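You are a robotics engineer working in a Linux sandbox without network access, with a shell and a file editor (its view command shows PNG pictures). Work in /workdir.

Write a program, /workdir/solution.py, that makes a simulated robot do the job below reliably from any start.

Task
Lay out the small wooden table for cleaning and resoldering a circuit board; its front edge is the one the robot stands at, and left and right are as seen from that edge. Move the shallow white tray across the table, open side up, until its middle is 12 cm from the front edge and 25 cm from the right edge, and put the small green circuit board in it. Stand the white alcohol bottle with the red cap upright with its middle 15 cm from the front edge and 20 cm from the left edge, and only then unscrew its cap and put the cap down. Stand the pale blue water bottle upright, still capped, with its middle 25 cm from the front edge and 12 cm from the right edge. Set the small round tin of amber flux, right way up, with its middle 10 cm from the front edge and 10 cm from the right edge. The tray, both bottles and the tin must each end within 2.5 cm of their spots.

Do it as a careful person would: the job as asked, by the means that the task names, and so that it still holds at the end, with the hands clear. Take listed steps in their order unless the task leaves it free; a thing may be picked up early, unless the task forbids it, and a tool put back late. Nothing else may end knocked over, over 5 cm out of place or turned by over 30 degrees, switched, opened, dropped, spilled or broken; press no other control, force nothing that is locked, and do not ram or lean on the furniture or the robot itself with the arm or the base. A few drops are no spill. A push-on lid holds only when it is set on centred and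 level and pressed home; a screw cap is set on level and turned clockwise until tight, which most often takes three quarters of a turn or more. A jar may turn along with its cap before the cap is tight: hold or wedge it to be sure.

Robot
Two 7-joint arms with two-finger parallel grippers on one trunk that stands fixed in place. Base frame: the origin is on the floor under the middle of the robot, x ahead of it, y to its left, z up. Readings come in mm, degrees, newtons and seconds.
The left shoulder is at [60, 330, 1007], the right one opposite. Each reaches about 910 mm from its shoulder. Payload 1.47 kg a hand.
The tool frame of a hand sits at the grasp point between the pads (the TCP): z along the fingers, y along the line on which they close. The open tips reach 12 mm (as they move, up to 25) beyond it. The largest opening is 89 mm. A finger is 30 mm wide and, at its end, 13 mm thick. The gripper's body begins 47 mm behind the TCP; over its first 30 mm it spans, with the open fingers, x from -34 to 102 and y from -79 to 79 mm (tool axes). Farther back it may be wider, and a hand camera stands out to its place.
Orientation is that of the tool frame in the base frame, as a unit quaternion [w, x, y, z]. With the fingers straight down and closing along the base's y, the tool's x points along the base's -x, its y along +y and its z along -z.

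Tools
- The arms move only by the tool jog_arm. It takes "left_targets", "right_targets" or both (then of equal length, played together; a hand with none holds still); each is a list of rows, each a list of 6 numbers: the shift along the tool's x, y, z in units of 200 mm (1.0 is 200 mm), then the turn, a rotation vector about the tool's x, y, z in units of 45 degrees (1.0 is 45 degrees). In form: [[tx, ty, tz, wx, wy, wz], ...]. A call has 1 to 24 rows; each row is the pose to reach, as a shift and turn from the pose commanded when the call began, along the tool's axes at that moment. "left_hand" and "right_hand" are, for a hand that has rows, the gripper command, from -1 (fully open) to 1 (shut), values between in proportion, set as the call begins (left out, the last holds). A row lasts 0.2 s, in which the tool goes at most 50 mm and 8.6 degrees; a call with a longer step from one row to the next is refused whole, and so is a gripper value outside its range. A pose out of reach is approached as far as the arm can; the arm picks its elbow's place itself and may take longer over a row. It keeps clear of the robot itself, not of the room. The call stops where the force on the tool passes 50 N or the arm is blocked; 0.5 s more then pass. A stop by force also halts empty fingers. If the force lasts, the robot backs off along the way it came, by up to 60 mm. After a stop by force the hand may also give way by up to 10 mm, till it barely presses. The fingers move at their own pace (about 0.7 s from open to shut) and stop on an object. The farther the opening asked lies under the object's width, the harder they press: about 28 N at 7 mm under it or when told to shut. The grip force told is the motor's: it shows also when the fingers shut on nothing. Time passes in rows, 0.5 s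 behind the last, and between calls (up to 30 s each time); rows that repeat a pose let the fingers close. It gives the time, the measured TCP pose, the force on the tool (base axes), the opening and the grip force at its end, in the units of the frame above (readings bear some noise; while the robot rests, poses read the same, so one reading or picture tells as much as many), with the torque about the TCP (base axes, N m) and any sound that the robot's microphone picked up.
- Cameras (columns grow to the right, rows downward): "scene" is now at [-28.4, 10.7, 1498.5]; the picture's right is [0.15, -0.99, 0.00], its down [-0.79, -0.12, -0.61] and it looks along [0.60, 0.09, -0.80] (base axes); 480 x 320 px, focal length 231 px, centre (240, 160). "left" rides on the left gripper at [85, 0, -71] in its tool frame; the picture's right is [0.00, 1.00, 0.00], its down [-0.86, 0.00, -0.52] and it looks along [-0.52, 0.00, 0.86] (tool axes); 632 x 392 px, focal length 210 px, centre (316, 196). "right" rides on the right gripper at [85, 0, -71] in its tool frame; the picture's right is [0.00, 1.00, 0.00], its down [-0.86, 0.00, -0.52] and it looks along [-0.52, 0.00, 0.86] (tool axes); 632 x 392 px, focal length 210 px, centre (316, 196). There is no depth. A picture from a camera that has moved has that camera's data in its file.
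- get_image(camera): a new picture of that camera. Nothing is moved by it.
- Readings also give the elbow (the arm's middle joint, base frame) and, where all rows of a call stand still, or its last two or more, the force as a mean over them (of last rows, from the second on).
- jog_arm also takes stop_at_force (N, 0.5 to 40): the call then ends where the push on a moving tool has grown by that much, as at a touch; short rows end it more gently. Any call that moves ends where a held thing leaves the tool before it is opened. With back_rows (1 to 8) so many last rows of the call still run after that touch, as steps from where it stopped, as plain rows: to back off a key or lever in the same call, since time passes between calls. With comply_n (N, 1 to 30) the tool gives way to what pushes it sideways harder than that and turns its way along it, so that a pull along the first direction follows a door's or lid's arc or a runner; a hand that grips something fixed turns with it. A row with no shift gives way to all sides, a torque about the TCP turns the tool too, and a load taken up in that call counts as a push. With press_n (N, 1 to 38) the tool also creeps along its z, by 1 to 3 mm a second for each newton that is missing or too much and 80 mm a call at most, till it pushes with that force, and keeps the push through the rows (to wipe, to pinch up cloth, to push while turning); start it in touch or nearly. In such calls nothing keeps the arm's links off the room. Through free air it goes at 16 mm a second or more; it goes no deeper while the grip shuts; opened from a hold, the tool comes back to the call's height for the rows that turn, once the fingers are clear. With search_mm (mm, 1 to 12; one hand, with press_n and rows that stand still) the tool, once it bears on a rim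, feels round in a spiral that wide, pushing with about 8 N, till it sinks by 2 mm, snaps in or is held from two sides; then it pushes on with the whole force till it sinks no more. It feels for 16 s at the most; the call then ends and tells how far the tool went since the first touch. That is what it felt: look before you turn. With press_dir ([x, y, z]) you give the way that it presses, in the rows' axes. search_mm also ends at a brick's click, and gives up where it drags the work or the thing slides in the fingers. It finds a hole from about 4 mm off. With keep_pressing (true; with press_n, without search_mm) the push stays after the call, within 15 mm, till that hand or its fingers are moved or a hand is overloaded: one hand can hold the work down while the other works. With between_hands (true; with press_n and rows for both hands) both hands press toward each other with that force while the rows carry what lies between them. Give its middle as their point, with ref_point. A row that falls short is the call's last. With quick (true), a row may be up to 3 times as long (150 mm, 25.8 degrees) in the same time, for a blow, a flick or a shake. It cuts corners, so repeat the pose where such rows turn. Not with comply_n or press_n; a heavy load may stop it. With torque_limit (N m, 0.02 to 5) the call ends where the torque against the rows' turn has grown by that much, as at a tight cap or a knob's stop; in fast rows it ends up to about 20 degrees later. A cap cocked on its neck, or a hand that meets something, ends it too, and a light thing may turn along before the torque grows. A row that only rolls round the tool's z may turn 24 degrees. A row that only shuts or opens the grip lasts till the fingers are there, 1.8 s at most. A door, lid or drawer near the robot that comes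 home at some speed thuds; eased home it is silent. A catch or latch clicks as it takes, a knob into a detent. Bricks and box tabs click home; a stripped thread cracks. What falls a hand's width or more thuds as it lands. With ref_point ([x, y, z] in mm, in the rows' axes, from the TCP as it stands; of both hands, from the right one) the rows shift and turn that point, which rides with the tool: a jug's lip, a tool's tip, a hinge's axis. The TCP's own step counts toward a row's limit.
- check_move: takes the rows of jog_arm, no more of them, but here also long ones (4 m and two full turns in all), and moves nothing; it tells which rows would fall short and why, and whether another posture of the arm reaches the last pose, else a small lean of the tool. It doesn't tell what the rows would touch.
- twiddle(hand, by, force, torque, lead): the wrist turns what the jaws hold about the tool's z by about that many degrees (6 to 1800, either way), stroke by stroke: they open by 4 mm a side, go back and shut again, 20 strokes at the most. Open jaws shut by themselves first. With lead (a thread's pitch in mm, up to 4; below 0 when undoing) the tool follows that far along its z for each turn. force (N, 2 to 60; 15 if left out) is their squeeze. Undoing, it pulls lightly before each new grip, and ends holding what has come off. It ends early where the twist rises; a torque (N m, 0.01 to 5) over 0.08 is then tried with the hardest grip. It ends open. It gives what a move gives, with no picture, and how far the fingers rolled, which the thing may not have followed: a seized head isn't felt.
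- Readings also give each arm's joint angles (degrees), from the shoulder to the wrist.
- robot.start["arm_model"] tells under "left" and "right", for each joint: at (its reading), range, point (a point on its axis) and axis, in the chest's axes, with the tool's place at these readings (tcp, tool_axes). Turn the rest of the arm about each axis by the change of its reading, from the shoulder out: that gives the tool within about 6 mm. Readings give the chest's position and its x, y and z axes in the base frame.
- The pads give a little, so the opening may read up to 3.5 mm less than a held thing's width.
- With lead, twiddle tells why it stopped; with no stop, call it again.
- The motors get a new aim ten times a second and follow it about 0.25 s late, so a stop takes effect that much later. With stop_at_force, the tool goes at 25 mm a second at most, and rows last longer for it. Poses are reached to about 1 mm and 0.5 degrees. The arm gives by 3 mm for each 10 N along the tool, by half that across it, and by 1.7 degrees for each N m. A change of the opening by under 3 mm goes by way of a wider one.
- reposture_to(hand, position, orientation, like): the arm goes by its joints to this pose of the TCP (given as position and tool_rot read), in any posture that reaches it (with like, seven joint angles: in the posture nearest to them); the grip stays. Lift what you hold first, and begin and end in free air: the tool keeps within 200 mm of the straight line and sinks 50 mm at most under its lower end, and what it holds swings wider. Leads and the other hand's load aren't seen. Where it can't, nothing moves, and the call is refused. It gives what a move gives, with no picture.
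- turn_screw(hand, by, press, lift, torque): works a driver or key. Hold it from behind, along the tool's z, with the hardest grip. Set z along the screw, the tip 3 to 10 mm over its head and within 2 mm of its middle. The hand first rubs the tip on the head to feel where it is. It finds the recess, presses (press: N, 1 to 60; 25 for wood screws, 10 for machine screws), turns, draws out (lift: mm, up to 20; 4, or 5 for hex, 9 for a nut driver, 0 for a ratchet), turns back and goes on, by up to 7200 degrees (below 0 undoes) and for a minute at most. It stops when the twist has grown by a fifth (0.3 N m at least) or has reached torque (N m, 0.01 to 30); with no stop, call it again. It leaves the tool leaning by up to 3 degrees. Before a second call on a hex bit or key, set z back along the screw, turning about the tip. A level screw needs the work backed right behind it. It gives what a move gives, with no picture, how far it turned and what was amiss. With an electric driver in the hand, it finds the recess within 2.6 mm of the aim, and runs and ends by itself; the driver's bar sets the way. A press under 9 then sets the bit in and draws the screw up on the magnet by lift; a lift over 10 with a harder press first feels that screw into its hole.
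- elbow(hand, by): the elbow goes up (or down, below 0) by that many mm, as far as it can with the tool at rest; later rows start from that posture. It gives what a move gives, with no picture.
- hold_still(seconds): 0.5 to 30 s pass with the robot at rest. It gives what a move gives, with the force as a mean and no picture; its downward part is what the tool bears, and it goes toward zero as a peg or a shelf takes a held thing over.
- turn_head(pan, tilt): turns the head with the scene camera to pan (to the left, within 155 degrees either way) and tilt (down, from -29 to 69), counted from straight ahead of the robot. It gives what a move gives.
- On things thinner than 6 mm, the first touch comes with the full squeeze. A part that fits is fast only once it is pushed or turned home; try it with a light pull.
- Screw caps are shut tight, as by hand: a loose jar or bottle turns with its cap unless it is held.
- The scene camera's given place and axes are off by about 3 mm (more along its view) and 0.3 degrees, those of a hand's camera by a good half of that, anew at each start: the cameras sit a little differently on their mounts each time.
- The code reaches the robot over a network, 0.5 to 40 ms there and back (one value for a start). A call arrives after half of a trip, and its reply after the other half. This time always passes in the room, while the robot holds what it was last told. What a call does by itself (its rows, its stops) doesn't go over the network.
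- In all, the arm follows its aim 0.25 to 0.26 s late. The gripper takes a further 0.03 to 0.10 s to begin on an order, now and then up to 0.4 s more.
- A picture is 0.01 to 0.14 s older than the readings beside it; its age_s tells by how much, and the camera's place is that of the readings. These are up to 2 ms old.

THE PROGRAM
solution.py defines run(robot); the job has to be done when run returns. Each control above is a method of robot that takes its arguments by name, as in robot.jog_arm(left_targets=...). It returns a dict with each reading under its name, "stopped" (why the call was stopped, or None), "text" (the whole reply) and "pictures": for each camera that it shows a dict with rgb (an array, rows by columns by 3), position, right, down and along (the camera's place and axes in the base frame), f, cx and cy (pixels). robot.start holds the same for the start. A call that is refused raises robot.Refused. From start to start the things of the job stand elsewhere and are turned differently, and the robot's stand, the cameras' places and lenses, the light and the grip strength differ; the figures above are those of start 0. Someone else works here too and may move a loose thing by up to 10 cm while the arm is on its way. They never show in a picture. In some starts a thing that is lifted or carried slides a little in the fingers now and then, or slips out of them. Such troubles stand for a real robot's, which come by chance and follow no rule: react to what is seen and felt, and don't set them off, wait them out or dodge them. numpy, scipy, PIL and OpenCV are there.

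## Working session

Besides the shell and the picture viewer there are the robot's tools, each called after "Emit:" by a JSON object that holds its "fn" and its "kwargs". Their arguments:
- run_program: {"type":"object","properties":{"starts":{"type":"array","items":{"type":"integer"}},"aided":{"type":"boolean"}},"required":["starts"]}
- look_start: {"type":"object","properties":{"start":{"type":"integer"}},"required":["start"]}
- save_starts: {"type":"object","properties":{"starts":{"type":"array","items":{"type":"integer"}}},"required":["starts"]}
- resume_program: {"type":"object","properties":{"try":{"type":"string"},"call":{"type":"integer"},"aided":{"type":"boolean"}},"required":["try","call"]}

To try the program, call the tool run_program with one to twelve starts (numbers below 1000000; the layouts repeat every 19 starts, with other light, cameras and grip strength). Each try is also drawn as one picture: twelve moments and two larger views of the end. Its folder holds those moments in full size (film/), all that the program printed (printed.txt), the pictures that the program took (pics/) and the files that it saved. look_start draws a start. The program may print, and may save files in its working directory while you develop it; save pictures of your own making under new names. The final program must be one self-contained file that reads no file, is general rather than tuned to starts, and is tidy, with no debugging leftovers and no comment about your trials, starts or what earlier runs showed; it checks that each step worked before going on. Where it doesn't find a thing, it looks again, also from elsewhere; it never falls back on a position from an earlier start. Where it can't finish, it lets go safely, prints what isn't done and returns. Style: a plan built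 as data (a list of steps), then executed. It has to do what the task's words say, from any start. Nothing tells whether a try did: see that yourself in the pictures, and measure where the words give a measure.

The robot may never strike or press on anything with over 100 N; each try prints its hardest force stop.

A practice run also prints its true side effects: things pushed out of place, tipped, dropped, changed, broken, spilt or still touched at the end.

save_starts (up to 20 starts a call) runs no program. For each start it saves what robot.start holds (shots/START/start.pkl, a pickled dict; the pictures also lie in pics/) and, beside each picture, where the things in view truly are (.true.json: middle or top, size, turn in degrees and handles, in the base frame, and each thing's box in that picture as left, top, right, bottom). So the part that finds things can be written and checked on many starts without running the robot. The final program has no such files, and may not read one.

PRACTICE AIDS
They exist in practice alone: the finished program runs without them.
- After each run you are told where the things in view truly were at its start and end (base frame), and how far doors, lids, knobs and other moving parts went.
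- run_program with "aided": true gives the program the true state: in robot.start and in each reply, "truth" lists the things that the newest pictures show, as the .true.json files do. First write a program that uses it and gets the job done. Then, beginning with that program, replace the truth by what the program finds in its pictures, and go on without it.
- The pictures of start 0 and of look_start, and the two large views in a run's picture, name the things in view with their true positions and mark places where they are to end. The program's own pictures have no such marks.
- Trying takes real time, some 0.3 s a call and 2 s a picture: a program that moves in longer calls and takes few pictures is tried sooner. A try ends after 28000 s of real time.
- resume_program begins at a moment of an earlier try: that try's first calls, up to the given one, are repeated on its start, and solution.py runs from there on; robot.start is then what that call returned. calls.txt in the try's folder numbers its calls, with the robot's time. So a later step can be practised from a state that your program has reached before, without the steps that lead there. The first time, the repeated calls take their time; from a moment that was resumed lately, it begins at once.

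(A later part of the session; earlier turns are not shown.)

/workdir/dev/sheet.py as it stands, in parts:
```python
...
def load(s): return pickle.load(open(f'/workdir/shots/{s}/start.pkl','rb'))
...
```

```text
   195.8 jog_arm   R [ 66.6  85.3  24.  105.    0.3] J[55, 23, 1, 120, 0, 37, -4] w49.5 g27.6 F[-0.3, 0.9, -0.2] {'right_hand': 0.15}  r1.9
   196.9 jog_arm   R [ 65.8  85.6  52.4 104.6   0. ] J[56, 20, 1, 119, -1, 41, -3] w49.5 g28.0 F[-0.3, -0.6, 0.9]   r2.2
   202.3 jog_arm   R [402.2  41.4  51.8 103.2   0.1] J[31, 21, -14, 118, 7, 41, -46] w49.5 g28.2 F[0.1, -0.3, -0.6]   r9.6
   204.7 jog_arm   R [540.5  99.6  50.5  59.9   0. ] J[24, 44, -21, 83, 17, 56, -16] w49.5 g27.9 F[0.6, 0.3, -0.7]   r4.5
   206.6 jog_arm   R [540.8  99.3  24.3  59.9  -0.2] J[24, 46, -20, 84, 17, 54, -16] w49.5 g27.6 F[-0.3, 0.4, -0.4] {'stop_at_force': 3} stopped in row 2 (right hand): the force on the tool changed by as much as was asked; the commanded pose now l r3.7
   207.6 jog_arm   R [541.4  98.9  24.1  59.9  -0.2] J[24, 46, -20, 84, 17, 53, -16] w71.7 g0.0 F[1.2, -0.2, 0.0] {'right_hand': -0.62}  r1.4
   209.7 jog_arm   R [541.6  98.7 227.4  59.9   0. ] J[22, 35, -21, 67, 12, 80, -12] w71.7 g0.0 F[0.9, 0.1, -0.8]   r2.7
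SURVEY {'board', 'tin', 'alcohol bottle', 'tray', 'water bottle'} cpu 14.9
   211.3 reposture R [295.5 174.2 380.1  77.4  35. ] J[35, -1, -2, 105, 0, 42, 0] w71.7 g0.0 F[-0.4, 1.1, -0.5] dq=2.6  r1.9
   213.6 reposture R [ 470.7 -285.5  400.    67.5   35.2] J[-40, -44, -3, 132, 30, 77, -67] w71.7 g0.0 F[-0.3, -0.2, -0.3] dq=3.8  r2.7
the table is laid out

start 15: the program ran to its end; ended at 231 s after 164 calls; force stops 0; side effects: none; picture: runs/014_start15/film.png
truly, at the start (base frame, mm): parts tray middle [623.0, -385.0, 768.0], turned -90.0 degrees; side table top [320.0, -570.0, 760.0], turned -90.0 degrees; bare logic board middle [306.0, -394.0, 761.0], turned 12.0 degrees; alcohol bottle middle [529.0, -258.0, 846.0], turned -167.0 degrees; side table middle [500.0, -430.0, 380.0], turned -90.0 degrees; distilled water bottle middle [593.0, -708.0, 846.0], turned 22.0 degrees; flux tin middle [517.0, -176.0, 767.0], turned -100.0 degrees; lid middle [529.0, -258.0, 927.0], turned -167.0 degrees; lid middle [593.0, -708.0, 927.0], turned 22.0 degrees
truly, at the end (base frame, mm): parts tray middle [342.0, -500.0, 768.0], turned -90.0 degrees; side table top [320.0, -570.0, 760.0], turned -90.0 degrees; bare logic board middle [342.0, -498.0, 765.0], turned 91.0 degrees; alcohol bottle middle [371.0, -313.0, 846.0], turned 177.0 degrees; side table middle [500.0, -430.0, 380.0], turned -90.0 degrees; distilled water bottle middle [470.0, -629.0, 846.0], turned 22.0 degrees; flux tin middle [321.0, -649.0, 767.0], turned -157.0 degrees; lid middle [470.0, -629.0, 927.0], turned 22.0 degrees
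4
   201.2 jog_arm   R [201.6 338.6 227.5  88.1   0.3] J[-3, 5, 5, 108, 0, 67, 4] w72.0 g0.0 F[1.3, 0.1, 0.1]   r2.7
set the tin on its spot: the right arm was stopped in row 8 (right hand): the held thing left the tool; the commanded pose is now the measured one
SURVEY {'tin'} cpu 25.6
   203.0 reposture R [308.2 229.3 380.3  77.1  35. ] J[-12, -41, -1, 138, -1, 48, 1] w72.0 g0.0 F[0.6, 0.7, 0.7] dq=1.2  r2.2
TRANSFER tin right turn15 w50 lean0 shift0 [540. 100.   0.  90.] cpu 28.0
   207.2 reposture R [134.4 320.7 226.9 105.1  -0.1] J[4, 3, 6, 110, 0, 67, -5] w72.0 g0.0 F[-0.2, 0.3, 0.9] dq=6.5  r4.3
   207.9 jog_arm   R [134.4 320.8 226.8 104.9   0. ] J[4, 3, 6, 110, 0, 67, -4] w72.0 g0.1 F[0.6, 0.4, 0.6] {'right_hand': -0.62}  r1.0
   209.6 jog_arm   R [133.4 320.4  85.7 104.9   0. ] J[10, 13, 0, 122, 0, 45, -5] w72.0 g0.0 F[-0.8, -0.5, 0.4]   r2.2
   211.0 jog_arm   R [136.6 322.   45.8 104.9  -0.1] J[10, 18, 0, 124, 0, 39, -5] w72.0 g0.1 F[-0.2, 0.5, 0.3]   r1.9
   212.3 jog_arm   R [134.7 320.9  26.3 105.4   0. ] J[10, 20, 0, 124, 0, 36, -5] w72.0 g0.1 F[0.5, -0.6, -0.1] {'stop_at_force': 3}  r1.6
   213.4 jog_arm   R [134.8 321.2  26.2 105.4  -0.1] J[10, 20, 0, 124, 0, 36, -5] w49.7 g28.1 F[0.1, -0.7, -0.4] {'right_hand': 0.15}  r1.5
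   214.6 jog_arm   R [135.1 321.6  51.5 104.9   0.1] J[10, 17, 0, 124, 0, 40, -5] w49.7 g28.2 F[-0.1, 0.8, 0.2]   r2.1
   219.9 jog_arm   R [425.2 191.7  52.7 -11.3   0.1] J[-2, 4, -28, 141, 3, 35, 69] w49.7 g27.7 F[0.2, -0.7, -0.2]   r8.5
   222.2 jog_arm   R [540.4  99.3  50.5  45.   -0.3] J[-17, 6, -34, 140, 6, 35, -10] w49.7 g28.1 F[0.2, -1.3, 0.0]   r4.6
   224.0 jog_arm   R [540.1 102.   25.7  45.1  -0.1] J[-18, 11, -32, 140, 11, 31, -14] w49.7 g27.8 F[-0.2, -0.6, 0.0] {'stop_at_force': 3} stopped in row 2 (right hand): the force on the tool changed by as much as was asked; the commanded pose now l r3.5
   224.9 jog_arm   R [540.  102.   25.6  45.   -0.1] J[-18, 11, -32, 140, 11, 31, -14] w72.4 g0.1 F[0.4, 0.1, 0.8] {'right_hand': -0.62}  r1.3
   227.1 jog_arm   R [539.6 101.3 227.9  45.    0. ] J[-17, -14, -32, 126, -8, 66, 1] w72.4 g0.1 F[0.3, 1.4, -0.1]   r2.3
SURVEY {'tin', 'alcohol bottle', 'water bottle', 'board', 'tray'} cpu 28.9
   228.7 reposture R [308.3 229.3 380.4  77.2  35. ] J[-12, -41, -1, 138, -1, 48, 1] w72.4 g0.0 F[-0.7, 0.7, -0.7] dq=1.1  r2.0
   230.9 reposture R [525.6 -36.2 400.3  67.3  35.2] J[-84, -43, -4, 131, 30, 77, -67] w72.4 g0.1 F[-0.8, -0.7, -0.6] dq=4.7  r2.7
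the table is laid out

start 16: the program ran to its end; ended at 194 s after 139 calls; force stops 0; side effects: none; picture: runs/014_start16/film.png
truly, at the start (base frame, mm): parts tray middle [574.0, 123.0, 768.0], turned -45.0 degrees; side table top [629.0, -177.0, 760.0], turned -45.0 degrees; bare logic board middle [486.0, 69.0, 761.0], turned 25.0 degrees; alcohol bottle middle [442.0, 180.0, 846.0], turned 155.0 degrees; side table middle [658.0, 50.0, 380.0], turned -45.0 degrees; distilled water bottle middle [696.0, -20.0, 846.0], turned 29.0 degrees; flux tin middle [362.0, 35.0, 767.0], turned -140.0 degrees; lid middle [442.0, 180.0, 927.0], turned 155.0 degrees; lid middle [696.0, -20.0, 927.0], turned 29.0 degrees
truly, at the end (base frame, mm): parts tray middle [596.0, -112.0, 768.0], turned -45.0 degrees; side table top [629.0, -177.0, 760.0], turned -45.0 degrees; bare logic board middle [596.0, -112.0, 765.0], turned -45.0 degrees; alcohol bottle middle [481.0, 44.0, 846.0], turned 139.0 degrees; side table middle [658.0, 50.0, 380.0], turned -45.0 degrees; distilled water bottle middle [779.0, -111.0, 846.0], turned 14.0 degrees; flux tin middle [687.0, -233.0, 767.0], turned 176.0 degrees
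, -0.4, -2.5] {'stop_at_force': 3} stopped in row 2 (right hand): the force on the tool changed by as much as was asked; the commanded pose now l r4.2
   165.4 jog_arm   R [517.8 247.1 184.6  60.1  30.1] J[21, 37, -5, 81, 3, 32, 0] w66.6 g0.0 F[-1.1, 0.0, 0.4] {'right_hand': -0.51}  r2.1
   166.7 jog_arm   R [502.4 220.9 236.3  60.1  30.2] J[22, 28, -6, 87, 2, 36, 1] w66.6 g0.1 F[0.3, 0.3, 0.1]   r1.7
TRANSFER tin right turn60 w50 lean15 shift0 [540. 100.   0.  45.] cpu 13.9
   170.2 reposture R [124.1  46.9 229.  104.8  15.3] J[46, -13, 3, 132, 5, 46, -14] w66.6 g0.1 F[0.5, 0.3, 0.6] dq=1.5  r4.1
   171.1 jog_arm   R [124.5  47.1 229.  104.8  15.1] J[46, -13, 3, 132, 5, 46, -14] w71.7 g0.0 F[0.4, -0.4, 0.0] {'right_hand': -0.62}  r1.4
   172.8 jog_arm   R [125.3  45.9  86.9 105.3  14.9] J[46, 2, 4, 143, 7, 21, -17] w71.7 g0.1 F[0.3, 0.1, 0.1]   r2.2
   174.2 jog_arm   R [121.7  57.1  49.1 104.9  14.8] J[46, 9, 4, 141, 7, 15, -16] w71.7 g0.1 F[0.1, 0.2, -0.3]   r1.9
   175.6 jog_arm   R [121.   61.5  27.6 105.   14.9] J[46, 13, 4, 140, 7, 12, -16] w71.7 g0.1 F[0.1, 0.2, 0.3] {'stop_at_force': 3}  r2.0
   176.7 jog_arm   R [120.9  61.6  27.6 105.   14.9] J[46, 13, 4, 140, 7, 12, -16] w49.1 g28.0 F[0.2, 0.3, -0.4] {'right_hand': 0.15}  r1.9
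   177.8 jog_arm   R [121.4  62.1  55.2 104.9  15.3] J[45, 9, 5, 140, 7, 16, -17] w49.1 g27.7 F[0.7, -0.2, -0.5]   r2.3
   183.1 jog_arm   R [464.6  51.7  54.1  60.3  14.9] J[29, 21, -17, 124, 16, 22, -15] w49.1 g27.6 F[0.7, 0.3, -0.2]   r9.5
   184.4 jog_arm   R [540.6 101.2  55.1  59.8  15.1] J[21, 34, -14, 102, 18, 31, -19] w49.1 g27.8 F[0.4, -0.4, -0.1]   r2.6
   186.4 jog_arm   R [541.3 101.5  27.8  59.7  15.1] J[22, 37, -15, 102, 21, 28, -20] w49.1 g28.1 F[-0.7, 0.0, 0.2] {'stop_at_force': 3} stopped in row 2 (right hand): the force on the tool changed by as much as was asked; the commanded pose now l r3.7
   187.7 jog_arm   R [541.3 101.3  27.7  59.7  15.1] J[22, 37, -15, 102, 21, 28, -20] w72.0 g0.0 F[0.6, 0.0, -0.3] {'right_hand': -0.62}  r1.5
   189.9 jog_arm   R [533.3  87.7 228.6  59.6  15.1] J[25, 18, -20, 96, 10, 52, -13] w72.0 g0.0 F[0.3, 1.0, -0.5]   r2.4
SURVEY {'board', 'water bottle', 'alcohol bottle', 'tin', 'tray'} cpu 14.8
   191.2 reposture R [295.5 174.1 380.4  77.3  35.1] J[40, -2, -8, 105, -1, 42, 1] w72.0 g0.1 F[0.7, 0.1, -0.4] dq=8.1  r1.6
   193.6 reposture R [ 471.  -286.   399.7   67.4   35. ] J[-40, -43, -2, 131, 30, 77, -68] w72.0 g0.0 F[0.2, -0.6, -0.8] dq=3.1  r2.7
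the table is laid out
```

```bash
cd /workdir; for d in runs/014_*; do echo "== $d"; grep -v "^  \|^SURVEY" $d/printed.txt | cut -c1-140 | grep -v "^TRANSFER\|^UNSCREW" | uniq -c; grep twiddle $d/printed.txt | sed -e 's/.*w\([0-9.]*\) g.*fingers rolled/w\1/' | cut -c1-70 | tr '\n' ';'; echo; grep -o "dq=[0-9.]*" $d/printed.txt | cut -c4- | sort -n | tail -3 | tr '\n' ' '; grep -c '!!' $d/printed.txt; done; du -sh runs
```

```text
== runs/014_start1
      1 put the board in the tray: the right arm was stopped in row 3 (right hand): the held thing left the tool; the commanded pose is now the meas
      1 set the tin on its spot: the right arm was stopped in row 4 (right hand): the held thing left the tool; the commanded pose is now the measur
      1 the table is laid out
w52.1: -130.0 | strokes: 3 r32.3;w52.1: -130.0 | strokes: 2 r19.7;w34.7: -130.0 | strokes: 2 | stopped: it has come off its thread and i;
4.1 4.8 14.1 0
== runs/014_start12
      1 the table is laid out
w52.1: -130.0 | strokes: 3 r38.5;w52.1: -130.0 | strokes: 2 r21.3;w34.9: -130.0 | strokes: 2 | stopped: it has come off its thread and i;
3.9 7.7 9.0 0
== runs/014_start15
      1 set the tin on its spot: the right arm was stopped in row 8 (right hand): the held thing left the tool; the commanded pose is now the measur
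      1 the table is laid out
w52.0: -130.0 | strokes: 3 r35.7;w52.0: -130.0 | strokes: 2 r20.9;w34.7: -130.0 | strokes: 2 | stopped: it has come off its thread and i;
11.4 12.6 14.2 0
== runs/014_start16
      1 the table is laid out
w52.0: -130.0 | strokes: 3 r36.8;w52.0: -130.0 | strokes: 2 r20.3;w34.5: -130.0 | strokes: 2 | stopped: it has come off its thread and i;
6.8 8.1 11.9 0
== runs/014_start2
      1 the table is laid out
w52.3: -130.0 | strokes: 3 r39.3;w52.3: -130.0 | strokes: 2 r21.2;w34.9: -130.0 | strokes: 2 | stopped: it has come off its thread and i;
5.7 5.8 7.1 0
== runs/014_start3
      8 unscrew the cap of the alcohol bottle and put it down: there is no room to take the alcohol bottle
      1 not done: unscrew the cap of the alcohol bottle and put it down
      1 not done: set the water bottle on its spot
      1 not done: set the tin on its spot

84.9 85.0 85.4 0
== runs/014_start4
      1 the table is laid out
w51.7: -130.0 | strokes: 3 r40.4;w51.7: -130.0 | strokes: 2 r23.5;w34.4: -130.0 | strokes: 2 | stopped: it has come off its thread and i;
13.6 14.3 17.1 0
== runs/014_start5
      1 put the board in the tray: the board slipped out of the fingers
      1 put the board in the tray: the fingers did not get the board
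      1 the table is laid out
w52.1: -130.0 | strokes: 3 r35.0;w52.1: -130.0 | strokes: 2 r18.5;w34.7: -130.0 | strokes: 2 | stopped: it has come off its thread and i;
7.9 10.1 10.6 0
== runs/014_start6
      1 the table is laid out
w51.8: -130.0 | strokes: 3 r37.5;w51.6: -130.0 | strokes: 2 r21.2;w34.1: -130.0 | strokes: 2 | stopped: it has come off its thread and i;
5.1 8.9 10.6 0
== runs/014_start7
      1 SET_ASIDE alcohol bottle [446. -92.] [ 630. -149.] cpu 3.9
      1 the table is laid out
w51.8: -130.0 | strokes: 3 r34.6;w51.8: -130.0 | strokes: 2 r20.2;w34.9: -130.0 | strokes: 2 | stopped: it has come off its thread and i;
4.9 9.9 11.5 0
== runs/014_start8
      1 the table is laid out
w51.6: -130.0 | strokes: 3 r35.7;w51.6: -130.0 | strokes: 2 r21.1;w34.3: -130.0 | strokes: 2 | stopped: it has come off its thread and i;
12.3 12.9 12.9 0
== runs/014_start9
      1 put the board in the tray: the fingers did not get the board
      1 the table is laid out
w51.5: -130.0 | strokes: 3 r37.3;w51.5: -130.0 | strokes: 2 r20.5;w34.7: -130.0 | strokes: 2 | stopped: it has come off its thread and i;
9.7 15.2 62.4 0
577M	runs
```

```bash
cd /workdir && awk '/UNSCREW/{c++} c==1' runs/014_start3/printed.txt | cut -c1-200; for s in 1 5 15; do echo == $s; grep -B3 -A1 "held thing left" runs/014_start$s/printed.txt | grep -v "^set\|^put\|^SURVEY" | cut -c1-170 | head -40; done
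```

```text
UNSCREW alcohol bottle right turn30 w69 lean85 shift0 left turn270 w35 lean0 shift0 cpu 6.0
    67.5 reposture L [-237.3  329.2  400.3   33.9   35.1] J[-53, -44, -2, 131, 31, 78, -68] w66.8 g0.1 F[0.0, -0.4, 0.9] dq=1.6  r3.6
    73.0 reposture R [186.4  91.6 268.9  74.9  85.2] J[122, 84, -98, 148, -15, -57, 91] w71.1 g0.1 F[-0.1, 0.1, 0.1] dq=84.9  r8.0
    73.9 jog_arm   R [186.5  91.5 268.8  74.9  85.2] J[122, 84, -98, 149, -15, -57, 91] w88.8 g0.2 F[-0.3, -0.1, -0.9] {'right_hand': -1.0}  r1.6
unscrew the cap of the alcohol bottle and put it down: there is no room to take the alcohol bottle
SURVEY {'alcohol bottle'} cpu 6.2
    75.8 reposture R [312.6 195.4 207.9  61.1  62.9] J[84, 36, -58, 122, -6, -24, 44] w88.8 g0.0 F[0.2, -0.1, -1.3] dq=1.0  r2.7
    77.9 reposture R [287.9 126.6 380.2  78.1  35. ] J[43, -1, -9, 104, 0, 42, 1] w88.8 g0.1 F[0.8, 0.2, -0.1] dq=9.7  r3.0
== 1
    43.3 jog_arm   R [287.7  50.7  21.8 -16.9  14.9] J[34, 22, -6, 123, -21, 38, 108] w71.2 g0.3 F[0.2, -0.7, 0.4] {'stop_at_force': 3} stopped in row 2 (right hand): the
    44.4 jog_arm   R [287.8  50.9  21.5 -17.   14.8] J[34, 22, -6, 123, -21, 38, 108] w71.2 g1.1 F[-0.6, -0.6, 3.6] {'press_n': 4}  r2.0
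    46.1 jog_arm   R [287.1  51.5  24.5 -17.   14.6] J[34, 22, -5, 123, -21, 38, 108] w58.5 g5.5 F[-0.3, 0.9, 4.2] {'right_hand': -0.28, 'press_n': 4}  r3.0
    47.5 jog_arm   R [285.7  48.   51.2 -16.9  15.4] J[35, 18, -5, 123, -21, 42, 108] w59.1 g0.1 F[-0.4, -0.2, -0.4]  stopped in row 3 (right hand): the held thing left t
    48.5 jog_arm   R [286.4  48.7  51.1 -16.9  15.4] J[35, 18, -5, 123, -21, 42, 108] w71.2 g0.0 F[0.5, 0.4, 0.5] {'right_hand': -0.6}  r1.3
    50.6 jog_arm   R [270.9  53.1 230.  -16.9  15.4] J[36, 4, -3, 110, -16, 69, 101] w71.2 g0.1 F[-0.1, -0.1, -0.5]   r3.2
--
   206.9 jog_arm   R [ 55.5  25.7  25.1 104.7   0.3] J[49, 13, 4, 135, -2, 32, -6] w71.8 g0.1 F[-0.3, 0.4, -0.2] {'stop_at_force': 3}  r1.9
   207.8 jog_arm   R [ 55.5  25.7  25.  104.7   0.3] J[49, 13, 4, 135, -2, 32, -6] w49.5 g27.7 F[0.0, -0.6, 0.0] {'right_hand': 0.15}  r1.4
   208.9 jog_arm   R [ 55.4  25.3  52.8 105.1  -0.2] J[48, 9, 4, 134, -1, 37, -7] w48.5 g1.9 F[-0.7, 0.2, -0.6]   r1.9
   210.0 jog_arm   R [ 93.3  40.1  50.  104.9  -0.1] J[45, 11, 3, 132, -1, 37, -11] w38.0 g0.1 F[2.6, -2.0, -0.6]  stopped in row 4 (right hand): the held thing left the 
   211.2 jog_arm   R [ 89.5  39.7  50.3 105.   -0.1] J[45, 11, 3, 132, -1, 37, -11] w72.1 g0.1 F[-0.2, 0.0, 0.0] {'right_hand': -0.62}  r1.6
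   212.9 jog_arm   R [ 89.6  38.8 226.2 105.   -0. ] J[44, -4, 4, 119, 0, 66, -12] w72.1 g0.1 F[0.5, -0.2, 0.2]   r2.3
== 5
    52.8 jog_arm   R [285.4  65.   45.3 157.1  14.9] J[21, 18, 6, 124, 21, 39, -102] w70.9 g0.0 F[0.3, -0.2, 0.7]   r1.9
    54.6 jog_arm   R [280.5  66.7  21.8 157.1  14.8] J[21, 21, 6, 124, 22, 36, -103] w70.9 g0.1 F[-1.1, -0.2, 1.8] {'stop_at_force': 3} stopped in row 2 (right hand): the
    55.8 jog_arm   R [280.5  66.5  21.7 157.1  14.8] J[21, 21, 6, 124, 22, 35, -103] w70.9 g0.2 F[0.3, -1.0, 3.1] {'press_n': 4}  r1.8
    57.4 jog_arm   R [280.8  65.7  24.8 157.   15.2] J[20, 20, 7, 124, 22, 36, -104] w56.8 g0.0 F[0.5, -0.3, 0.1] {'right_hand': -0.28, 'press_n': 4} stopped in row 4 (ri
    58.3 jog_arm   R [280.8  65.7  24.7 157.   15.2] J[20, 20, 7, 124, 22, 36, -104] w70.9 g0.1 F[-0.4, -0.2, 0.6] {'right_hand': -0.6}  r1.1
== 15
   193.9 jog_arm   R [ 66.4 298.3  25.2 105.1  -0.2] J[6, 20, 12, 125, -7, 36, 8] w72.3 g0.0 F[0.3, -0.3, -0.3] {'stop_at_force': 3}  r2.0
   195.0 jog_arm   R [ 66.4 297.9  25.2 105.1  -0.2] J[6, 20, 12, 125, -7, 36, 8] w49.4 g28.2 F[0.1, -0.3, 0.2] {'right_hand': 0.15}  r1.6
   196.1 jog_arm   R [ 64.8 297.8  52.3 105.1  -0.2] J[6, 16, 13, 125, -6, 40, 8] w49.4 g28.3 F[-0.3, 0.5, -0.6]   r1.9
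   198.2 jog_arm   R [202.7 337.5  49.7  87.4   0.2] J[-3, 18, 5, 122, -2, 40, 6] w37.7 g0.1 F[-0.5, -1.4, -0.9]  stopped in row 8 (right hand): the held thing left the t
   199.3 jog_arm   R [199.4 338.4  49.8  88.1   0.2] J[-3, 18, 5, 122, -2, 40, 6] w72.0 g0.1 F[-0.2, 0.2, -0.1] {'right_hand': -0.62}  r1.4
   201.2 jog_arm   R [201.6 338.6 227.5  88.1   0.3] J[-3, 5, 5, 108, 0, 67, 4] w72.0 g0.0 F[1.3, 0.1, 0.1]   r2.7
```

```bash
cd /workdir && df -h . | tail -1; for s in 5 9; do echo == $s; awk '/TRANSFER board/,/TRANSFER alc/' runs/014_start$s/printed.txt | cut -c1-175 | sed -e 's/J\[[^]]*\]//' | grep -v "^SURVEY" | head -48; done; grep -B2 -A2 "dq=62" runs/014_start9/printed.txt | cut -c1-150
```

```text
/dev/vda        252G  2.0G   80G   3% /
== 5
TRANSFER board right turn270 w60 lean15 shift0 [389.3 120.2   3.    0. ] cpu 4.0
    29.8 reposture R [295.8  59.9 229.5 157.1  14.8]  w88.7 g0.1 F[0.7, 0.3, -0.3] dq=6.3  r4.8
    30.7 jog_arm   R [295.8  59.9 229.5 157.1  14.8]  w70.6 g0.0 F[-0.4, 0.6, 0.6] {'right_hand': -0.6}  r1.1
    32.6 jog_arm   R [294.9  61.2  81.3 157.   15.2]  w70.6 g0.0 F[0.1, 0.9, -1.1]   r2.3
    34.0 jog_arm   R [285.3  62.7  45.1 157.1  14.8]  w70.6 g0.2 F[0.8, -0.5, 0.1]   r1.7
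    35.9 jog_arm   R [281.4  66.7  22.  156.6  15.2]  w70.6 g0.0 F[0.3, 0.2, 0.5] {'stop_at_force': 3} stopped in row 2 (right hand): the force 
    37.0 jog_arm   R [281.6  67.1  21.5 156.6  15.2]  w71.6 g2.5 F[-1.2, -1.0, 4.7] {'press_n': 4}  r1.7
    38.8 jog_arm   R [282.5  67.2  24.4 156.5  15.1]  w58.7 g4.6 F[-0.9, 0.3, 3.8] {'right_hand': -0.28, 'press_n': 4}  r2.9
    39.9 jog_arm   R [280.8  65.5  52.9 157.   15. ]  w58.7 g0.1 F[0.5, -0.9, -1.1]   r2.0
    40.8 jog_arm   R [280.9  65.5  52.9 157.   15. ]  w70.9 g0.0 F[-0.1, -1.0, 0.3] {'right_hand': -0.6}  r1.3
    42.8 jog_arm   R [295.6  60.7 229.1 157.   15. ]  w70.9 g0.1 F[-0.5, 0.6, 0.3]   r3.1
put the board in the tray: the board slipped out of the fingers
    45.4 reposture R [296.3 174.4 380.6  77.4  34.7]  w70.9 g0.1 F[0.5, 0.7, -0.8] dq=10.6  r3.6
TRANSFER board right turn270 w60 lean15 shift0 [389.3 120.2   3.    0. ] cpu 5.6
    48.8 reposture R [295.1  59.2 229.4 156.9  14.8]  w70.9 g0.0 F[0.1, 0.3, -0.2] dq=3.6  r4.0
    49.5 jog_arm   R [294.8  59.6 229.5 157.   14.8]  w70.9 g0.0 F[0.1, 0.0, 0.1] {'right_hand': -0.6}  r1.0
    51.2 jog_arm   R [294.8  58.   82.3 157.   15.3]  w70.9 g0.0 F[0.2, -0.5, -0.8]   r1.8
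    52.8 jog_arm   R [285.4  65.   45.3 157.1  14.9]  w70.9 g0.0 F[0.3, -0.2, 0.7]   r1.9
    54.6 jog_arm   R [280.5  66.7  21.8 157.1  14.8]  w70.9 g0.1 F[-1.1, -0.2, 1.8] {'stop_at_force': 3} stopped in row 2 (right hand): the forc
    55.8 jog_arm   R [280.5  66.5  21.7 157.1  14.8]  w70.9 g0.2 F[0.3, -1.0, 3.1] {'press_n': 4}  r1.8
    57.4 jog_arm   R [280.8  65.7  24.8 157.   15.2]  w56.8 g0.0 F[0.5, -0.3, 0.1] {'right_hand': -0.28, 'press_n': 4} stopped in row 4 (right h
    58.3 jog_arm   R [280.8  65.7  24.7 157.   15.2]  w70.9 g0.1 F[-0.4, -0.2, 0.6] {'right_hand': -0.6}  r1.1
    60.2 jog_arm   R [296.1  59.  228.2 157.   15. ]  w70.9 g0.0 F[0.2, -0.1, -0.2]   r1.9
put the board in the tray: the fingers did not get the board
    62.9 reposture R [296.7 174.5 380.4  77.6  34.8]  w70.9 g0.0 F[0.1, -1.2, 0.8] dq=10.1  r3.3
TRANSFER board right turn90 w60 lean15 shift0 [389.3 120.2   3.    0. ] cpu 8.3
    67.7 reposture R [237.3 127.3 229.2 -20.9  15.1]  w70.9 g0.0 F[-0.6, 0.0, -1.1] dq=1.3  r5.2
    68.4 jog_arm   R [237.3 127.3 229.2 -20.9  15.1]  w70.9 g0.0 F[0.0, -0.4, 0.2] {'right_hand': -0.6}  r1.0
    70.1 jog_arm   R [238.5 127.6  85.2 -20.9  14.8]  w70.9 g0.1 F[-0.4, -0.8, 0.7]   r2.0
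    71.9 jog_arm   R [246.1 122.7  42.8 -21.3  15.1]  w70.9 g0.2 F[0.6, 0.0, -0.3]   r2.3
    72.6 jog_arm   R [246.  123.3  44.6 -21.2  15.1]  w70.9 g0.1 F[0.9, 0.3, -0.6]   r1.1
    74.5 jog_arm   R [253.1 121.3  21.7 -20.6  15.1]  w71.3 g0.6 F[-0.5, -0.1, 1.7] {'stop_at_force': 3} stopped in row 2 (right hand): the for
    75.6 jog_arm   R [253.  121.7  21.4 -20.6  15.1]  w71.6 g1.2 F[-0.9, -2.2, 4.2] {'press_n': 4}  r1.8
    77.5 jog_arm   R [252.  122.8  24.6 -20.5  14.8]  w58.8 g4.7 F[1.2, 0.2, 4.2] {'right_hand': -0.28, 'press_n': 4}  r3.2
    78.6 jog_arm   R [251.7 120.8  52.  -21.1  15. ]  w58.8 g4.5 F[-0.5, 0.0, 0.9]   r1.9
    82.8 jog_arm   R [390.  126.3  54.5  90.1  15.2]  w58.8 g4.7 F[0.3, -0.9, -1.1]   r6.7
    84.8 jog_arm   R [390.1 126.3  28.7  89.9  15.3]  w58.8 g5.6 F[0.1, 0.6, -0.3] {'stop_at_force': 3} stopped in row 2 (right hand): the forc
    85.7 jog_arm   R [390.2 126.2  28.6  89.9  14.8]  w71.0 g0.0 F[-0.5, -0.3, 0.5] {'right_hand': -0.6}  r1.4
    87.9 jog_arm   R [389.7 108.7 229.1  89.9  15.1]  w71.0 g0.1 F[0.7, 0.1, 0.3]   r2.8
TRANSFER alcohol bottle left turn345 w35 lean0 shift0 [200. 150.   0.  45.] cpu 9.8
== 9
TRANSFER board right turn180 w42 lean15 shift0 [391.4 119.5   3.    0. ] cpu 3.6
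    32.0 reposture L [-197.7  331.3  399.8   35.6   35.1]  w88.7 g0.0 F[-0.4, 0.3, 0.8] dq=2.4  r3.3
    34.8 reposture R [196.9  17.3 233.2  73.   14.9]  w88.8 g0.2 F[0.4, 0.7, 0.2] dq=3.3  r3.2
    35.9 jog_arm   R [198.   16.4 233.3  72.9  15. ]  w53.0 g0.0 F[-0.2, 0.0, 0.6] {'right_hand': -0.19}  r1.5
    37.6 jog_arm   R [196.7  17.7  84.5  72.9  14.9]  w53.0 g0.0 F[1.0, 0.8, 0.5]   r1.8
    39.3 jog_arm   R [201.1  26.4  47.9  72.9  14.9]  w53.0 g0.1 F[0.0, 0.0, -0.5]   r1.7
    41.1 jog_arm   R [202.1  32.9  25.7  72.9  14.9]  w53.0 g0.0 F[-0.1, 0.3, 0.2] {'stop_at_force': 3} stopped in row 2 (right hand): the force
    42.3 jog_arm   R [202.   33.   25.6  73.4  14.9]  w53.0 g0.3 F[-2.0, -1.7, 6.3] {'press_n': 4}  r1.5
    44.2 jog_arm   R [201.5  33.1  27.2  73.4  15.2]  w39.2 g0.0 F[-1.1, 0.9, 3.4] {'right_hand': 0.12, 'press_n': 4}  r2.4
    45.1 jog_arm   R [201.6  31.8  25.5  73.4  15.1]  w53.3 g0.0 F[-0.6, 0.1, 1.3] {'right_hand': -0.19}  r1.1
    47.1 jog_arm   R [199.   16.7 233.5  73.4  15.2]  w53.3 g0.0 F[0.4, 0.1, 0.0]   r2.3
put the board in the tray: the fingers did not get the board
    49.1 reposture R [298.3 132.7 379.8  81.9  35.1]  w53.3 g0.0 F[0.1, 0.1, -0.2] dq=8.8  r2.6
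TRANSFER board right turn270 w60 lean15 shift0 [391.4 119.5   3.    0. ] cpu 5.4
    53.0 reposture R [165.2  90.6 229.1 163.9  15.1]  w53.3 g0.0 F[-0.1, 0.0, -0.5] dq=3.2  r4.3
    54.0 jog_arm   R [165.3  90.6 229.1 163.9  15.1]  w71.2 g0.1 F[0.1, 0.6, -1.1] {'right_hand': -0.6}  r1.2
    55.7 jog_arm   R [164.7  90.1  83.  163.9  15.2]  w71.2 g0.2 F[0.1, 0.2, 0.2]   r2.1
    57.5 jog_arm   R [156.   92.2  43.9 164.4  14.7]  w71.2 g0.0 F[-0.6, 0.7, -0.2]   r2.0
    59.4 jog_arm   R [150.2  95.3  21.5 163.9  15.1]  w71.2 g0.0 F[0.1, -0.1, 0.6] {'stop_at_force': 3} stopped in row 2 (right hand): the force 
    60.5 jog_arm   R [150.4  95.5  21.3 163.8  14.9]  w71.7 g1.7 F[-0.6, -1.2, 4.7] {'press_n': 4}  r1.7
    62.4 jog_arm   R [150.4  95.7  24.6 163.7  14.9]  w58.8 g4.1 F[1.6, 1.8, 3.1] {'right_hand': -0.28, 'press_n': 4}  r3.1
    63.5 jog_arm   R [149.6  93.2  52.1 164.2  14.9]  w58.8 g3.9 F[0.8, -0.6, 0.1]   r2.0
    67.3 jog_arm   R [390.7 126.1  53.   90.3  14.9]  w58.8 g4.0 F[-0.9, 0.7, 0.4]   r6.3
    69.3 jog_arm   R [391.5 126.8  28.6  90.   15. ]  w58.8 g5.4 F[0.0, -1.6, 1.4] {'stop_at_force': 3} stopped in row 2 (right hand): the forc
    70.2 jog_arm   R [391.5 126.8  28.5  90.   15. ]  w71.2 g0.0 F[0.5, -0.6, 0.3] {'right_hand': -0.6}  r1.3
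    72.3 jog_arm   R [393.  110.8 229.1  90.   15. ]  w71.2 g0.0 F[0.6, 0.1, 0.1]   r2.5
TRANSFER alcohol bottle left turn0 w35 lean0 shift0 [200. 150.   0.  45.] cpu 6.7
    94.1 reposture L [-198.5  331.1  400.4   35.8   35.3] J[-54, -44, -2, 132, 31, 77, -68] w66.7 g0.0 F[-0.3, 0.3, -0.7] dq=2.3  r3.2
    96.4 reposture R [566.8 -76.  253.3  57.3  44.7] J[-26, -14, 30, 145, 12, 3, -23] w71.2 g0.1 F[0.0, 0.2, -0.3] dq=2.8  r3.1
    99.1 reposture R [215.6  90.4 269.  104.8  85.2] J[-38, 70, 91, 150, 4, -51, -72] w71.2 g0.1 F[-0.1, -0.2, 0.8] dq=62.4  r3.5
   100.0 jog_arm   R [216.1  90.1 268.8 104.8  85.2] J[-38, 70, 91, 150, 4, -51, -72] w88.8 g0.1 F[-0.7, -0.4, 0.4] {'right_hand': -1.0}  r1.6
   101.9 jog_arm   R [216.1  89.3  82.1 105.2  84.7] J[-34, 97, 63, 142, -27, -52, -81] w88.8 g0.1 F[0.4, -0.3, 0.0]   r2.4
```

```bash
cd /workdir && cat > dev/logs.py <<'EOF'
import pickle,glob,cv2,numpy as np
def load_run(d):
    D=pickle.load(open(d+'/looks.pkl','rb'))
    for e in D['log']:
        for p in e['pics'].values(): p['rgb']=cv2.imdecode(p['png'],1)
    return D
EOF
python3 - <<'EOF'
import sys; sys.path.insert(0,'/workdir/dev')
from logs import *
D=load_run('/workdir/runs/014_start9')
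ims=[]
for i,e in enumerate(D['log'][:14]):
    b=[t for c in e['truth'] for t in e['truth'][c] if t['name']=='bare logic board']
    print(i,e['now']['t'],list(e['pics']),b[0] if b and i==5 else (b[0]['centre'],b[0]['yaw']) if b else None)
for i in (6,9,10):
    ims.append(D['log'][i]['pics']['right']['rgb'][:,:,::-1])
cv2.imwrite('/workdir/view/a.png',np.hstack(ims))
EOF
```

```text
0 6.3 ['right', 'left', 'scene'] ([394.0, 25.0, 761.0], -152.0)
1 13.5 ['left', 'right', 'scene'] ([394.0, 25.0, 761.0], -152.0)
2 15.0 ['left'] ([394.0, 25.0, 761.0], -152.0)
3 23.8 ['left'] ([394.0, 25.0, 761.0], -152.0)
4 28.9 ['left', 'scene'] ([394.0, 25.0, 761.0], -152.0)
5 35.9 ['right', 'left', 'scene'] {'name': 'bare logic board', 'centre': [394.0, 25.0, 761.0], 'size': [60.0, 42.0, 3.0], 'yaw': -152.0, 'tilt': 0, 'foot_top_z': [760.0, 763.0]}
6 37.6 ['right'] ([394.0, 25.0, 761.0], -152.0)
7 49.1 ['right', 'left', 'scene'] ([410.0, 103.0, 761.0], -151.0)
8 54.0 ['right', 'left', 'scene'] ([410.0, 103.0, 761.0], -151.0)
9 55.7 ['right'] ([410.0, 103.0, 761.0], -151.0)
10 67.3 ['right'] ([594.0, -44.0, 790.0], 136.0)
11 72.3 ['right', 'scene'] ([595.0, -44.0, 765.0], 135.0)
12 78.1 ['left', 'right', 'scene'] ([595.0, -44.0, 765.0], 135.0)
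13 79.0 ['left'] ([595.0, -44.0, 765.0], 135.0)
```

View /workdir/view/a.png

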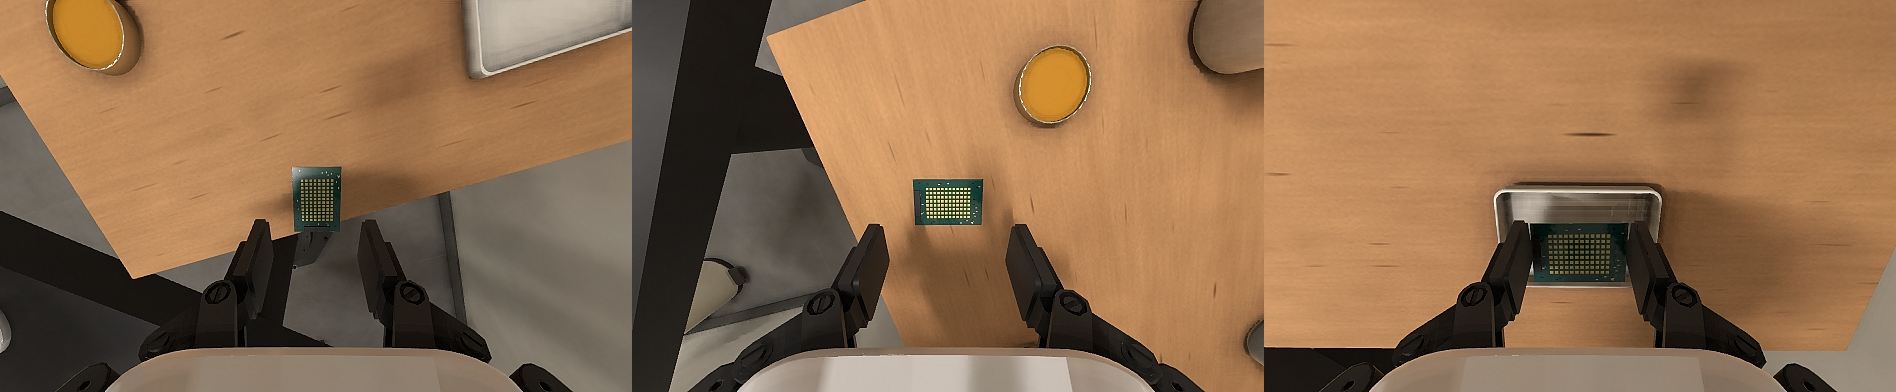

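```bash
cd /workdir && python3 - <<'EOF'
import sys,glob; sys.path.insert(0,'/workdir/dev')
import pickle, numpy as np
for d in sorted(glob.glob('/workdir/runs/01[24]_*')):
    D=pickle.load(open(d+'/looks.pkl','rb')); last={}
    out=[]
    for i,e in enumerate(D['log']):
        for c in e['truth']:
            for t in e['truth'][c]:
                if t['name'] in('side table','lid') or 'centre' not in t: continue
                p=np.array(t['centre'])
                if t['name'] in last and np.linalg.norm(p-last[t['name']][0])>2.5:
                    out.append('%s@%.0f:%s%s'%(t['name'].split()[-1][:5] if 'bottle' not in t['name'] else t['name'][:4],e['now']['t'],np.round(p-last[t['name']][0]).astype(int).tolist(),' tilt%s'%t['tilt'] if t['tilt'] else ''))
                last[t['name']]=(p,t['yaw'])
    print(d[-11:],' '.join(out).replace(', ',','))
EOF
```

```text
/012_start0 roll@11:[87,-88,0] roll@11:[-87,88,0] roll@11:[87,-88,0] roll@11:[-87,88,0] tray@20:[43,-137,27] tray@25:[0,0,-27] roll@25:[87,-88,0] roll@31:[-87,88,0] board@43:[128,-75,29] tilt1 roll@43:[87,-88,0] board@48:[1,-1,-25] roll@48:[-87,88,0] alco@62:[57,-168,20] alco@67:[1,0,-20] roll@147:[87,-88,0] roll@147:[-87,88,0] roll@147:[87,-88,0] roll@147:[-87,88,0] roll@147:[87,-88,0] roll@147:[-87,88,0] roll@147:[87,-88,0] roll@147:[-87,88,0] dist@155:[-40,-82,21] roll@155:[87,-88,0] roll@155:[-87,88,0] dist@160:[-1,2,-21] roll@160:[87,-88,0] roll@160:[-87,88,0] roll@160:[87,-88,0] roll@160:[-87,88,0] tin@178:[281,-228,26] roll@178:[87,-88,0] roll@178:[-87,88,0] tin@185:[-1,-3,-26]
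012_start15 roll@15:[0,-124,0] roll@15:[0,124,0] roll@15:[0,-124,0] roll@15:[0,124,0] roll@15:[0,-124,0] roll@17:[0,124,0] roll@17:[0,-124,0] tray@25:[-285,-115,22] tilt1 roll@25:[0,124,0] roll@25:[0,-124,0] tray@30:[1,1,-22] board@49:[29,-107,30] tilt1 roll@49:[0,124,0] board@55:[5,3,-26] alco@70:[-18,-22,0] alco@83:[-141,-28,18] tilt1 alco@87:[2,1,-18] alco@106:[3,0,0] roll@164:[0,-124,0] roll@164:[0,124,0] roll@164:[0,-124,0] roll@164:[0,124,0] roll@164:[0,-124,0] roll@164:[0,124,0] roll@165:[0,-124,0] roll@165:[0,124,0] dist@173:[-123,79,18] tilt1 roll@173:[0,-124,0] roll@173:[0,124,0] dist@177:[0,1,-18] roll@177:[0,-124,0] roll@177:[0,124,0] roll@177:[0,-124,0] roll@184:[0,124,0] tin@197:[-198,-475,26] roll@197:[0,-124,0] roll@197:[0,124,0] tin@202:[2,1,-26]
/014_start1 roll@15:[88,-87,0] tray@24:[-58,-264,24] roll@24:[-88,87,0] roll@24:[88,-87,0] tray@29:[-1,0,-24] roll@29:[-88,87,0] board@72:[127,-26,30] roll@72:[88,-87,0] board@77:[0,0,-26] roll@77:[-88,87,0] alco@90:[-6,-65,20] alco@94:[0,0,-20] roll@185:[88,-87,0] roll@185:[-88,87,0] roll@185:[88,-87,0] roll@185:[-88,87,0] roll@185:[88,-87,0] roll@185:[-88,87,0] roll@186:[88,-87,0] roll@186:[-88,87,0] dist@193:[-52,42,19] roll@193:[88,-87,0] dist@198:[-1,1,-19] roll@198:[-88,87,0] roll@198:[88,-87,0] roll@198:[-88,87,0] roll@198:[88,-87,0] tin@235:[396,-290,26] tin@240:[-1,1,-26]
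014_start12 tray@22:[14,-202,24] tilt1 tray@27:[1,-1,-24] board@47:[98,-150,31] board@52:[0,-2,-27] alco@67:[45,-173,21] tilt1 alco@71:[24,43,-21] alco@80:[-25,-42,21] alco@84:[-1,-1,-21] roll@171:[88,-88,0] roll@171:[-88,88,0] roll@171:[88,-88,0] roll@171:[-88,88,0] roll@171:[88,-88,0] roll@172:[-88,88,0] roll@172:[88,-88,0] dist@182:[124,-292,21] tilt1 roll@182:[-88,88,0] dist@186:[1,-1,-21] roll@186:[88,-88,0] roll@186:[-88,88,0] roll@186:[88,-88,0] tin@205:[345,-325,26] tin@210:[0,-1,-26]
014_start15 roll@19:[0,-124,0] roll@19:[0,124,0] roll@19:[0,-124,0] roll@19:[0,124,0] roll@19:[0,-124,0] roll@20:[0,124,0] roll@20:[0,-124,0] tray@29:[-286,-114,22] roll@29:[0,124,0] roll@29:[0,-124,0] tray@34:[5,-1,-22] board@53:[35,-105,28] roll@53:[0,124,0] board@58:[1,1,-24] alco@70:[-157,-53,21] alco@74:[1,-1,-21] roll@170:[0,-124,0] roll@170:[0,124,0] roll@170:[0,-124,0] roll@170:[0,124,0] roll@170:[0,-124,0] roll@170:[0,124,0] roll@170:[0,-124,0] roll@170:[0,124,0] dist@179:[-122,78,19] roll@179:[0,-124,0] roll@179:[0,124,0] dist@183:[-1,1,-19] roll@183:[0,-124,0] roll@183:[0,124,0] roll@183:[0,-124,0] roll@191:[0,124,0] tin@203:[24,-69,0] tin@222:[-222,-405,24] roll@222:[0,-124,0] roll@222:[0,124,0] tin@227:[2,1,-24]
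014_start16 roll@19:[87,-88,0] tray@27:[21,-236,24] roll@27:[-87,88,0] roll@27:[87,-88,0] tray@32:[0,0,-24] roll@32:[-87,88,0] board@48:[109,-180,29] tilt1 roll@48:[87,-88,0] board@54:[1,-1,-25] roll@54:[-87,88,0] alco@65:[39,-136,20] alco@69:[0,-1,-20] roll@154:[87,-88,0] roll@154:[-87,88,0] roll@154:[87,-88,0] roll@154:[-87,88,0] roll@154:[87,-88,0] roll@155:[-87,88,0] roll@155:[87,-88,0] dist@162:[83,-91,21] roll@162:[-87,88,0] dist@167:[0,0,-21] roll@167:[87,-88,0] roll@167:[-87,88,0] roll@167:[87,-88,0] roll@167:[-87,88,0] tin@184:[325,-268,27] roll@184:[87,-88,0] roll@184:[-87,88,0] tin@190:[0,0,-27]
/014_start2 tray@23:[94,-166,24] tray@28:[0,0,-24] board@45:[176,-65,30] roll@45:[88,-87,0] board@50:[0,1,-26] roll@50:[-88,87,0] alco@66:[8,-183,19] tilt1 alco@70:[1,3,-19] roll@157:[88,-87,0] roll@157:[-88,87,0] roll@157:[88,-87,0] roll@157:[-88,87,0] roll@157:[88,-87,0] roll@158:[-88,87,0] roll@158:[88,-87,0] dist@168:[142,-298,19] tilt1 roll@168:[-88,87,0] dist@173:[0,0,-19] roll@173:[88,-87,0] roll@173:[-88,87,0] roll@173:[88,-87,0] roll@173:[-88,87,0] tin@191:[308,-327,26] tin@196:[0,1,-26]
/014_start3 tray@20:[122,-169,24] tray@25:[1,1,-24] roll@25:[87,-88,0] roll@25:[-87,88,0] roll@25:[87,-88,0] board@42:[208,-109,28] roll@42:[-87,88,0] roll@42:[87,-88,0] board@47:[-1,5,-24] roll@47:[-87,88,0] alco@61:[49,-133,20] tilt1 alco@65:[1,-1,-20]
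/014_start4 roll@14:[87,-87,0] roll@14:[-87,87,0] roll@14:[87,-87,0] roll@14:[-87,87,0] roll@14:[87,-87,0] tray@23:[-24,-220,17] tilt3 tray@28:[-3,1,-17] roll@28:[-87,87,0] roll@28:[87,-87,0] roll@28:[-87,87,0] roll@28:[87,-87,0] roll@39:[-87,87,0] board@50:[140,-56,30] roll@50:[87,-87,0] board@55:[-1,-1,-26] roll@55:[-87,87,0] roll@55:[87,-87,0] roll@55:[-87,87,0] roll@55:[87,-87,0] alco@71:[3,-156,20] roll@71:[-87,87,0] alco@75:[0,-2,-20] roll@165:[87,-87,0] roll@165:[-87,87,0] roll@165:[87,-87,0] roll@165:[-87,87,0] roll@165:[87,-87,0] roll@165:[-87,87,0] roll@166:[87,-87,0] roll@166:[-87,87,0] dist@174:[-90,-30,23] roll@174:[87,-87,0] roll@174:[-87,87,0] dist@178:[2,0,-23] roll@178:[87,-87,0] roll@178:[-87,87,0] roll@178:[87,-87,0] tin@197:[303,-334,27] tin@203:[1,-1,-27] roll@203:[-87,87,0] roll@203:[87,-87,0] roll@203:[-87,87,0]
/014_start5 tray@20:[74,-122,25] tray@25:[0,-1,-25] roll@25:[88,-88,0] roll@33:[-88,88,0] board@63:[14,72,0] board@83:[100,-105,31] board@88:[0,0,-27] alco@104:[-82,-186,20] tilt1 alco@109:[-26,-37,-20] alco@123:[27,36,19] alco@127:[1,0,-19] roll@214:[88,-88,0] roll@214:[-88,88,0] roll@214:[88,-88,0] roll@214:[-88,88,0] roll@214:[88,-88,0] roll@215:[-88,88,0] roll@215:[88,-88,0] dist@224:[30,-181,17] tilt1 roll@224:[-88,88,0] dist@228:[1,-3,-17] roll@228:[88,-88,0] roll@228:[-88,88,0] roll@228:[88,-88,0] roll@228:[-88,88,0] tin@249:[260,-430,27] tin@254:[2,0,-27] roll@254:[88,-88,0]
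/014_start6 tray@21:[104,-100,23] tray@26:[1,0,-23] board@44:[127,-31,29] roll@44:[87,-88,0] board@49:[-1,4,-25] roll@49:[-87,88,0] alco@63:[59,-63,21] tilt1 alco@67:[1,1,-21] roll@158:[87,-88,0] roll@158:[-87,88,0] roll@158:[87,-88,0] roll@158:[-87,88,0] roll@158:[87,-88,0] roll@159:[-87,88,0] roll@159:[87,-88,0] dist@165:[-23,-26,19] tilt1 roll@165:[-87,88,0] roll@165:[87,-88,0] dist@170:[-5,0,-19] roll@170:[-87,88,0] roll@170:[87,-88,0] roll@170:[-87,88,0] roll@170:[87,-88,0] tin@188:[339,-281,27] tin@193:[1,0,-27] roll@193:[-87,88,0]
/014_start7 tray@21:[30,-166,21] tray@26:[1,-1,-21] alco@38:[55,55,22] alco@42:[2,-3,-22] board@58:[182,-56,32] roll@58:[88,-88,0] board@63:[1,0,-28] roll@63:[-88,88,0] alco@76:[-52,-19,21] tilt1 alco@80:[0,-1,-21] roll@170:[88,-88,0] roll@170:[-88,88,0] roll@170:[88,-88,0] roll@170:[-88,88,0] roll@170:[88,-88,0] roll@172:[-88,88,0] dist@178:[-32,18,18] roll@178:[88,-88,0] dist@182:[-1,0,-18] roll@182:[-88,88,0] roll@182:[88,-88,0] roll@182:[-88,88,0] roll@182:[88,-88,0] tin@200:[316,-364,27] tin@205:[-1,-1,-27]
/014_start8 tray@19:[101,-85,24] tray@24:[1,0,-24] board@40:[133,-30,29] roll@40:[88,-88,0] board@45:[0,-2,-25] roll@45:[-88,88,0] alco@61:[-23,-113,20] alco@65:[0,0,-20] roll@151:[88,-88,0] roll@151:[-88,88,0] roll@151:[88,-88,0] roll@151:[-88,88,0] roll@151:[88,-88,0] roll@152:[-88,88,0] roll@152:[88,-88,0] dist@160:[-64,-45,21] roll@160:[-88,88,0] roll@160:[88,-88,0] dist@164:[1,-2,-21] roll@164:[-88,88,0] roll@164:[88,-88,0] roll@164:[-88,88,0] roll@164:[88,-88,0] tin@183:[317,-247,27] tin@188:[0,-1,-27]
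/014_start9 tray@24:[123,-119,22] tray@29:[1,0,-22] roll@29:[88,-88,0] roll@29:[-88,88,0] roll@29:[88,-88,0] board@49:[16,78,0] board@67:[184,-147,29] roll@67:[-88,88,0] board@72:[1,0,-25] alco@87:[-43,-206,19] alco@92:[1,0,-19] roll@187:[88,-88,0] roll@187:[-88,88,0] roll@187:[88,-88,0] roll@187:[-88,88,0] roll@187:[88,-88,0] roll@188:[-88,88,0] roll@188:[88,-88,0] dist@196:[-10,-187,21] roll@196:[-88,88,0] dist@200:[0,0,-21] roll@200:[88,-88,0] roll@200:[-88,88,0] roll@200:[88,-88,0] roll@200:[-88,88,0] tin@227:[256,-380,27] tilt1 tin@233:[1,-1,-27] roll@233:[88,-88,0]
```

```bash
cd /workdir && python3 - <<'EOF'
import sys,glob; sys.path.insert(0,'/workdir/dev')
from logs import *
ims=[]
for s,i in ((1,0),(7,0),(9,0),(15,0),(4,-1),(16,-1)):
    D=load_run('/workdir/runs/014_start%d'%s)
    e=D['log'][i]
    ims.append(e['pics']['right']['rgb'][:,:,::-1])
cv2.imwrite('/workdir/view/a.png',np.vstack([np.hstack(ims[:3]),np.hstack(ims[3:])]))
print({k:v for k,v in e['pics']['right'].items() if k not in('rgb','png')})
EOF
```

```text
{'position': array([ 590.4,    8.3, 1247. ]), 'right': array([ 5.352e-01, -8.447e-01,  5.000e-04]), 'down': array([-0.8427, -0.5339, -0.0697]), 'along': array([ 0.0591,  0.0368, -0.9976]), 'f': 209.9, 'cx': 316.0, 'cy': 196.0, 'age_s': 0.036}
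```

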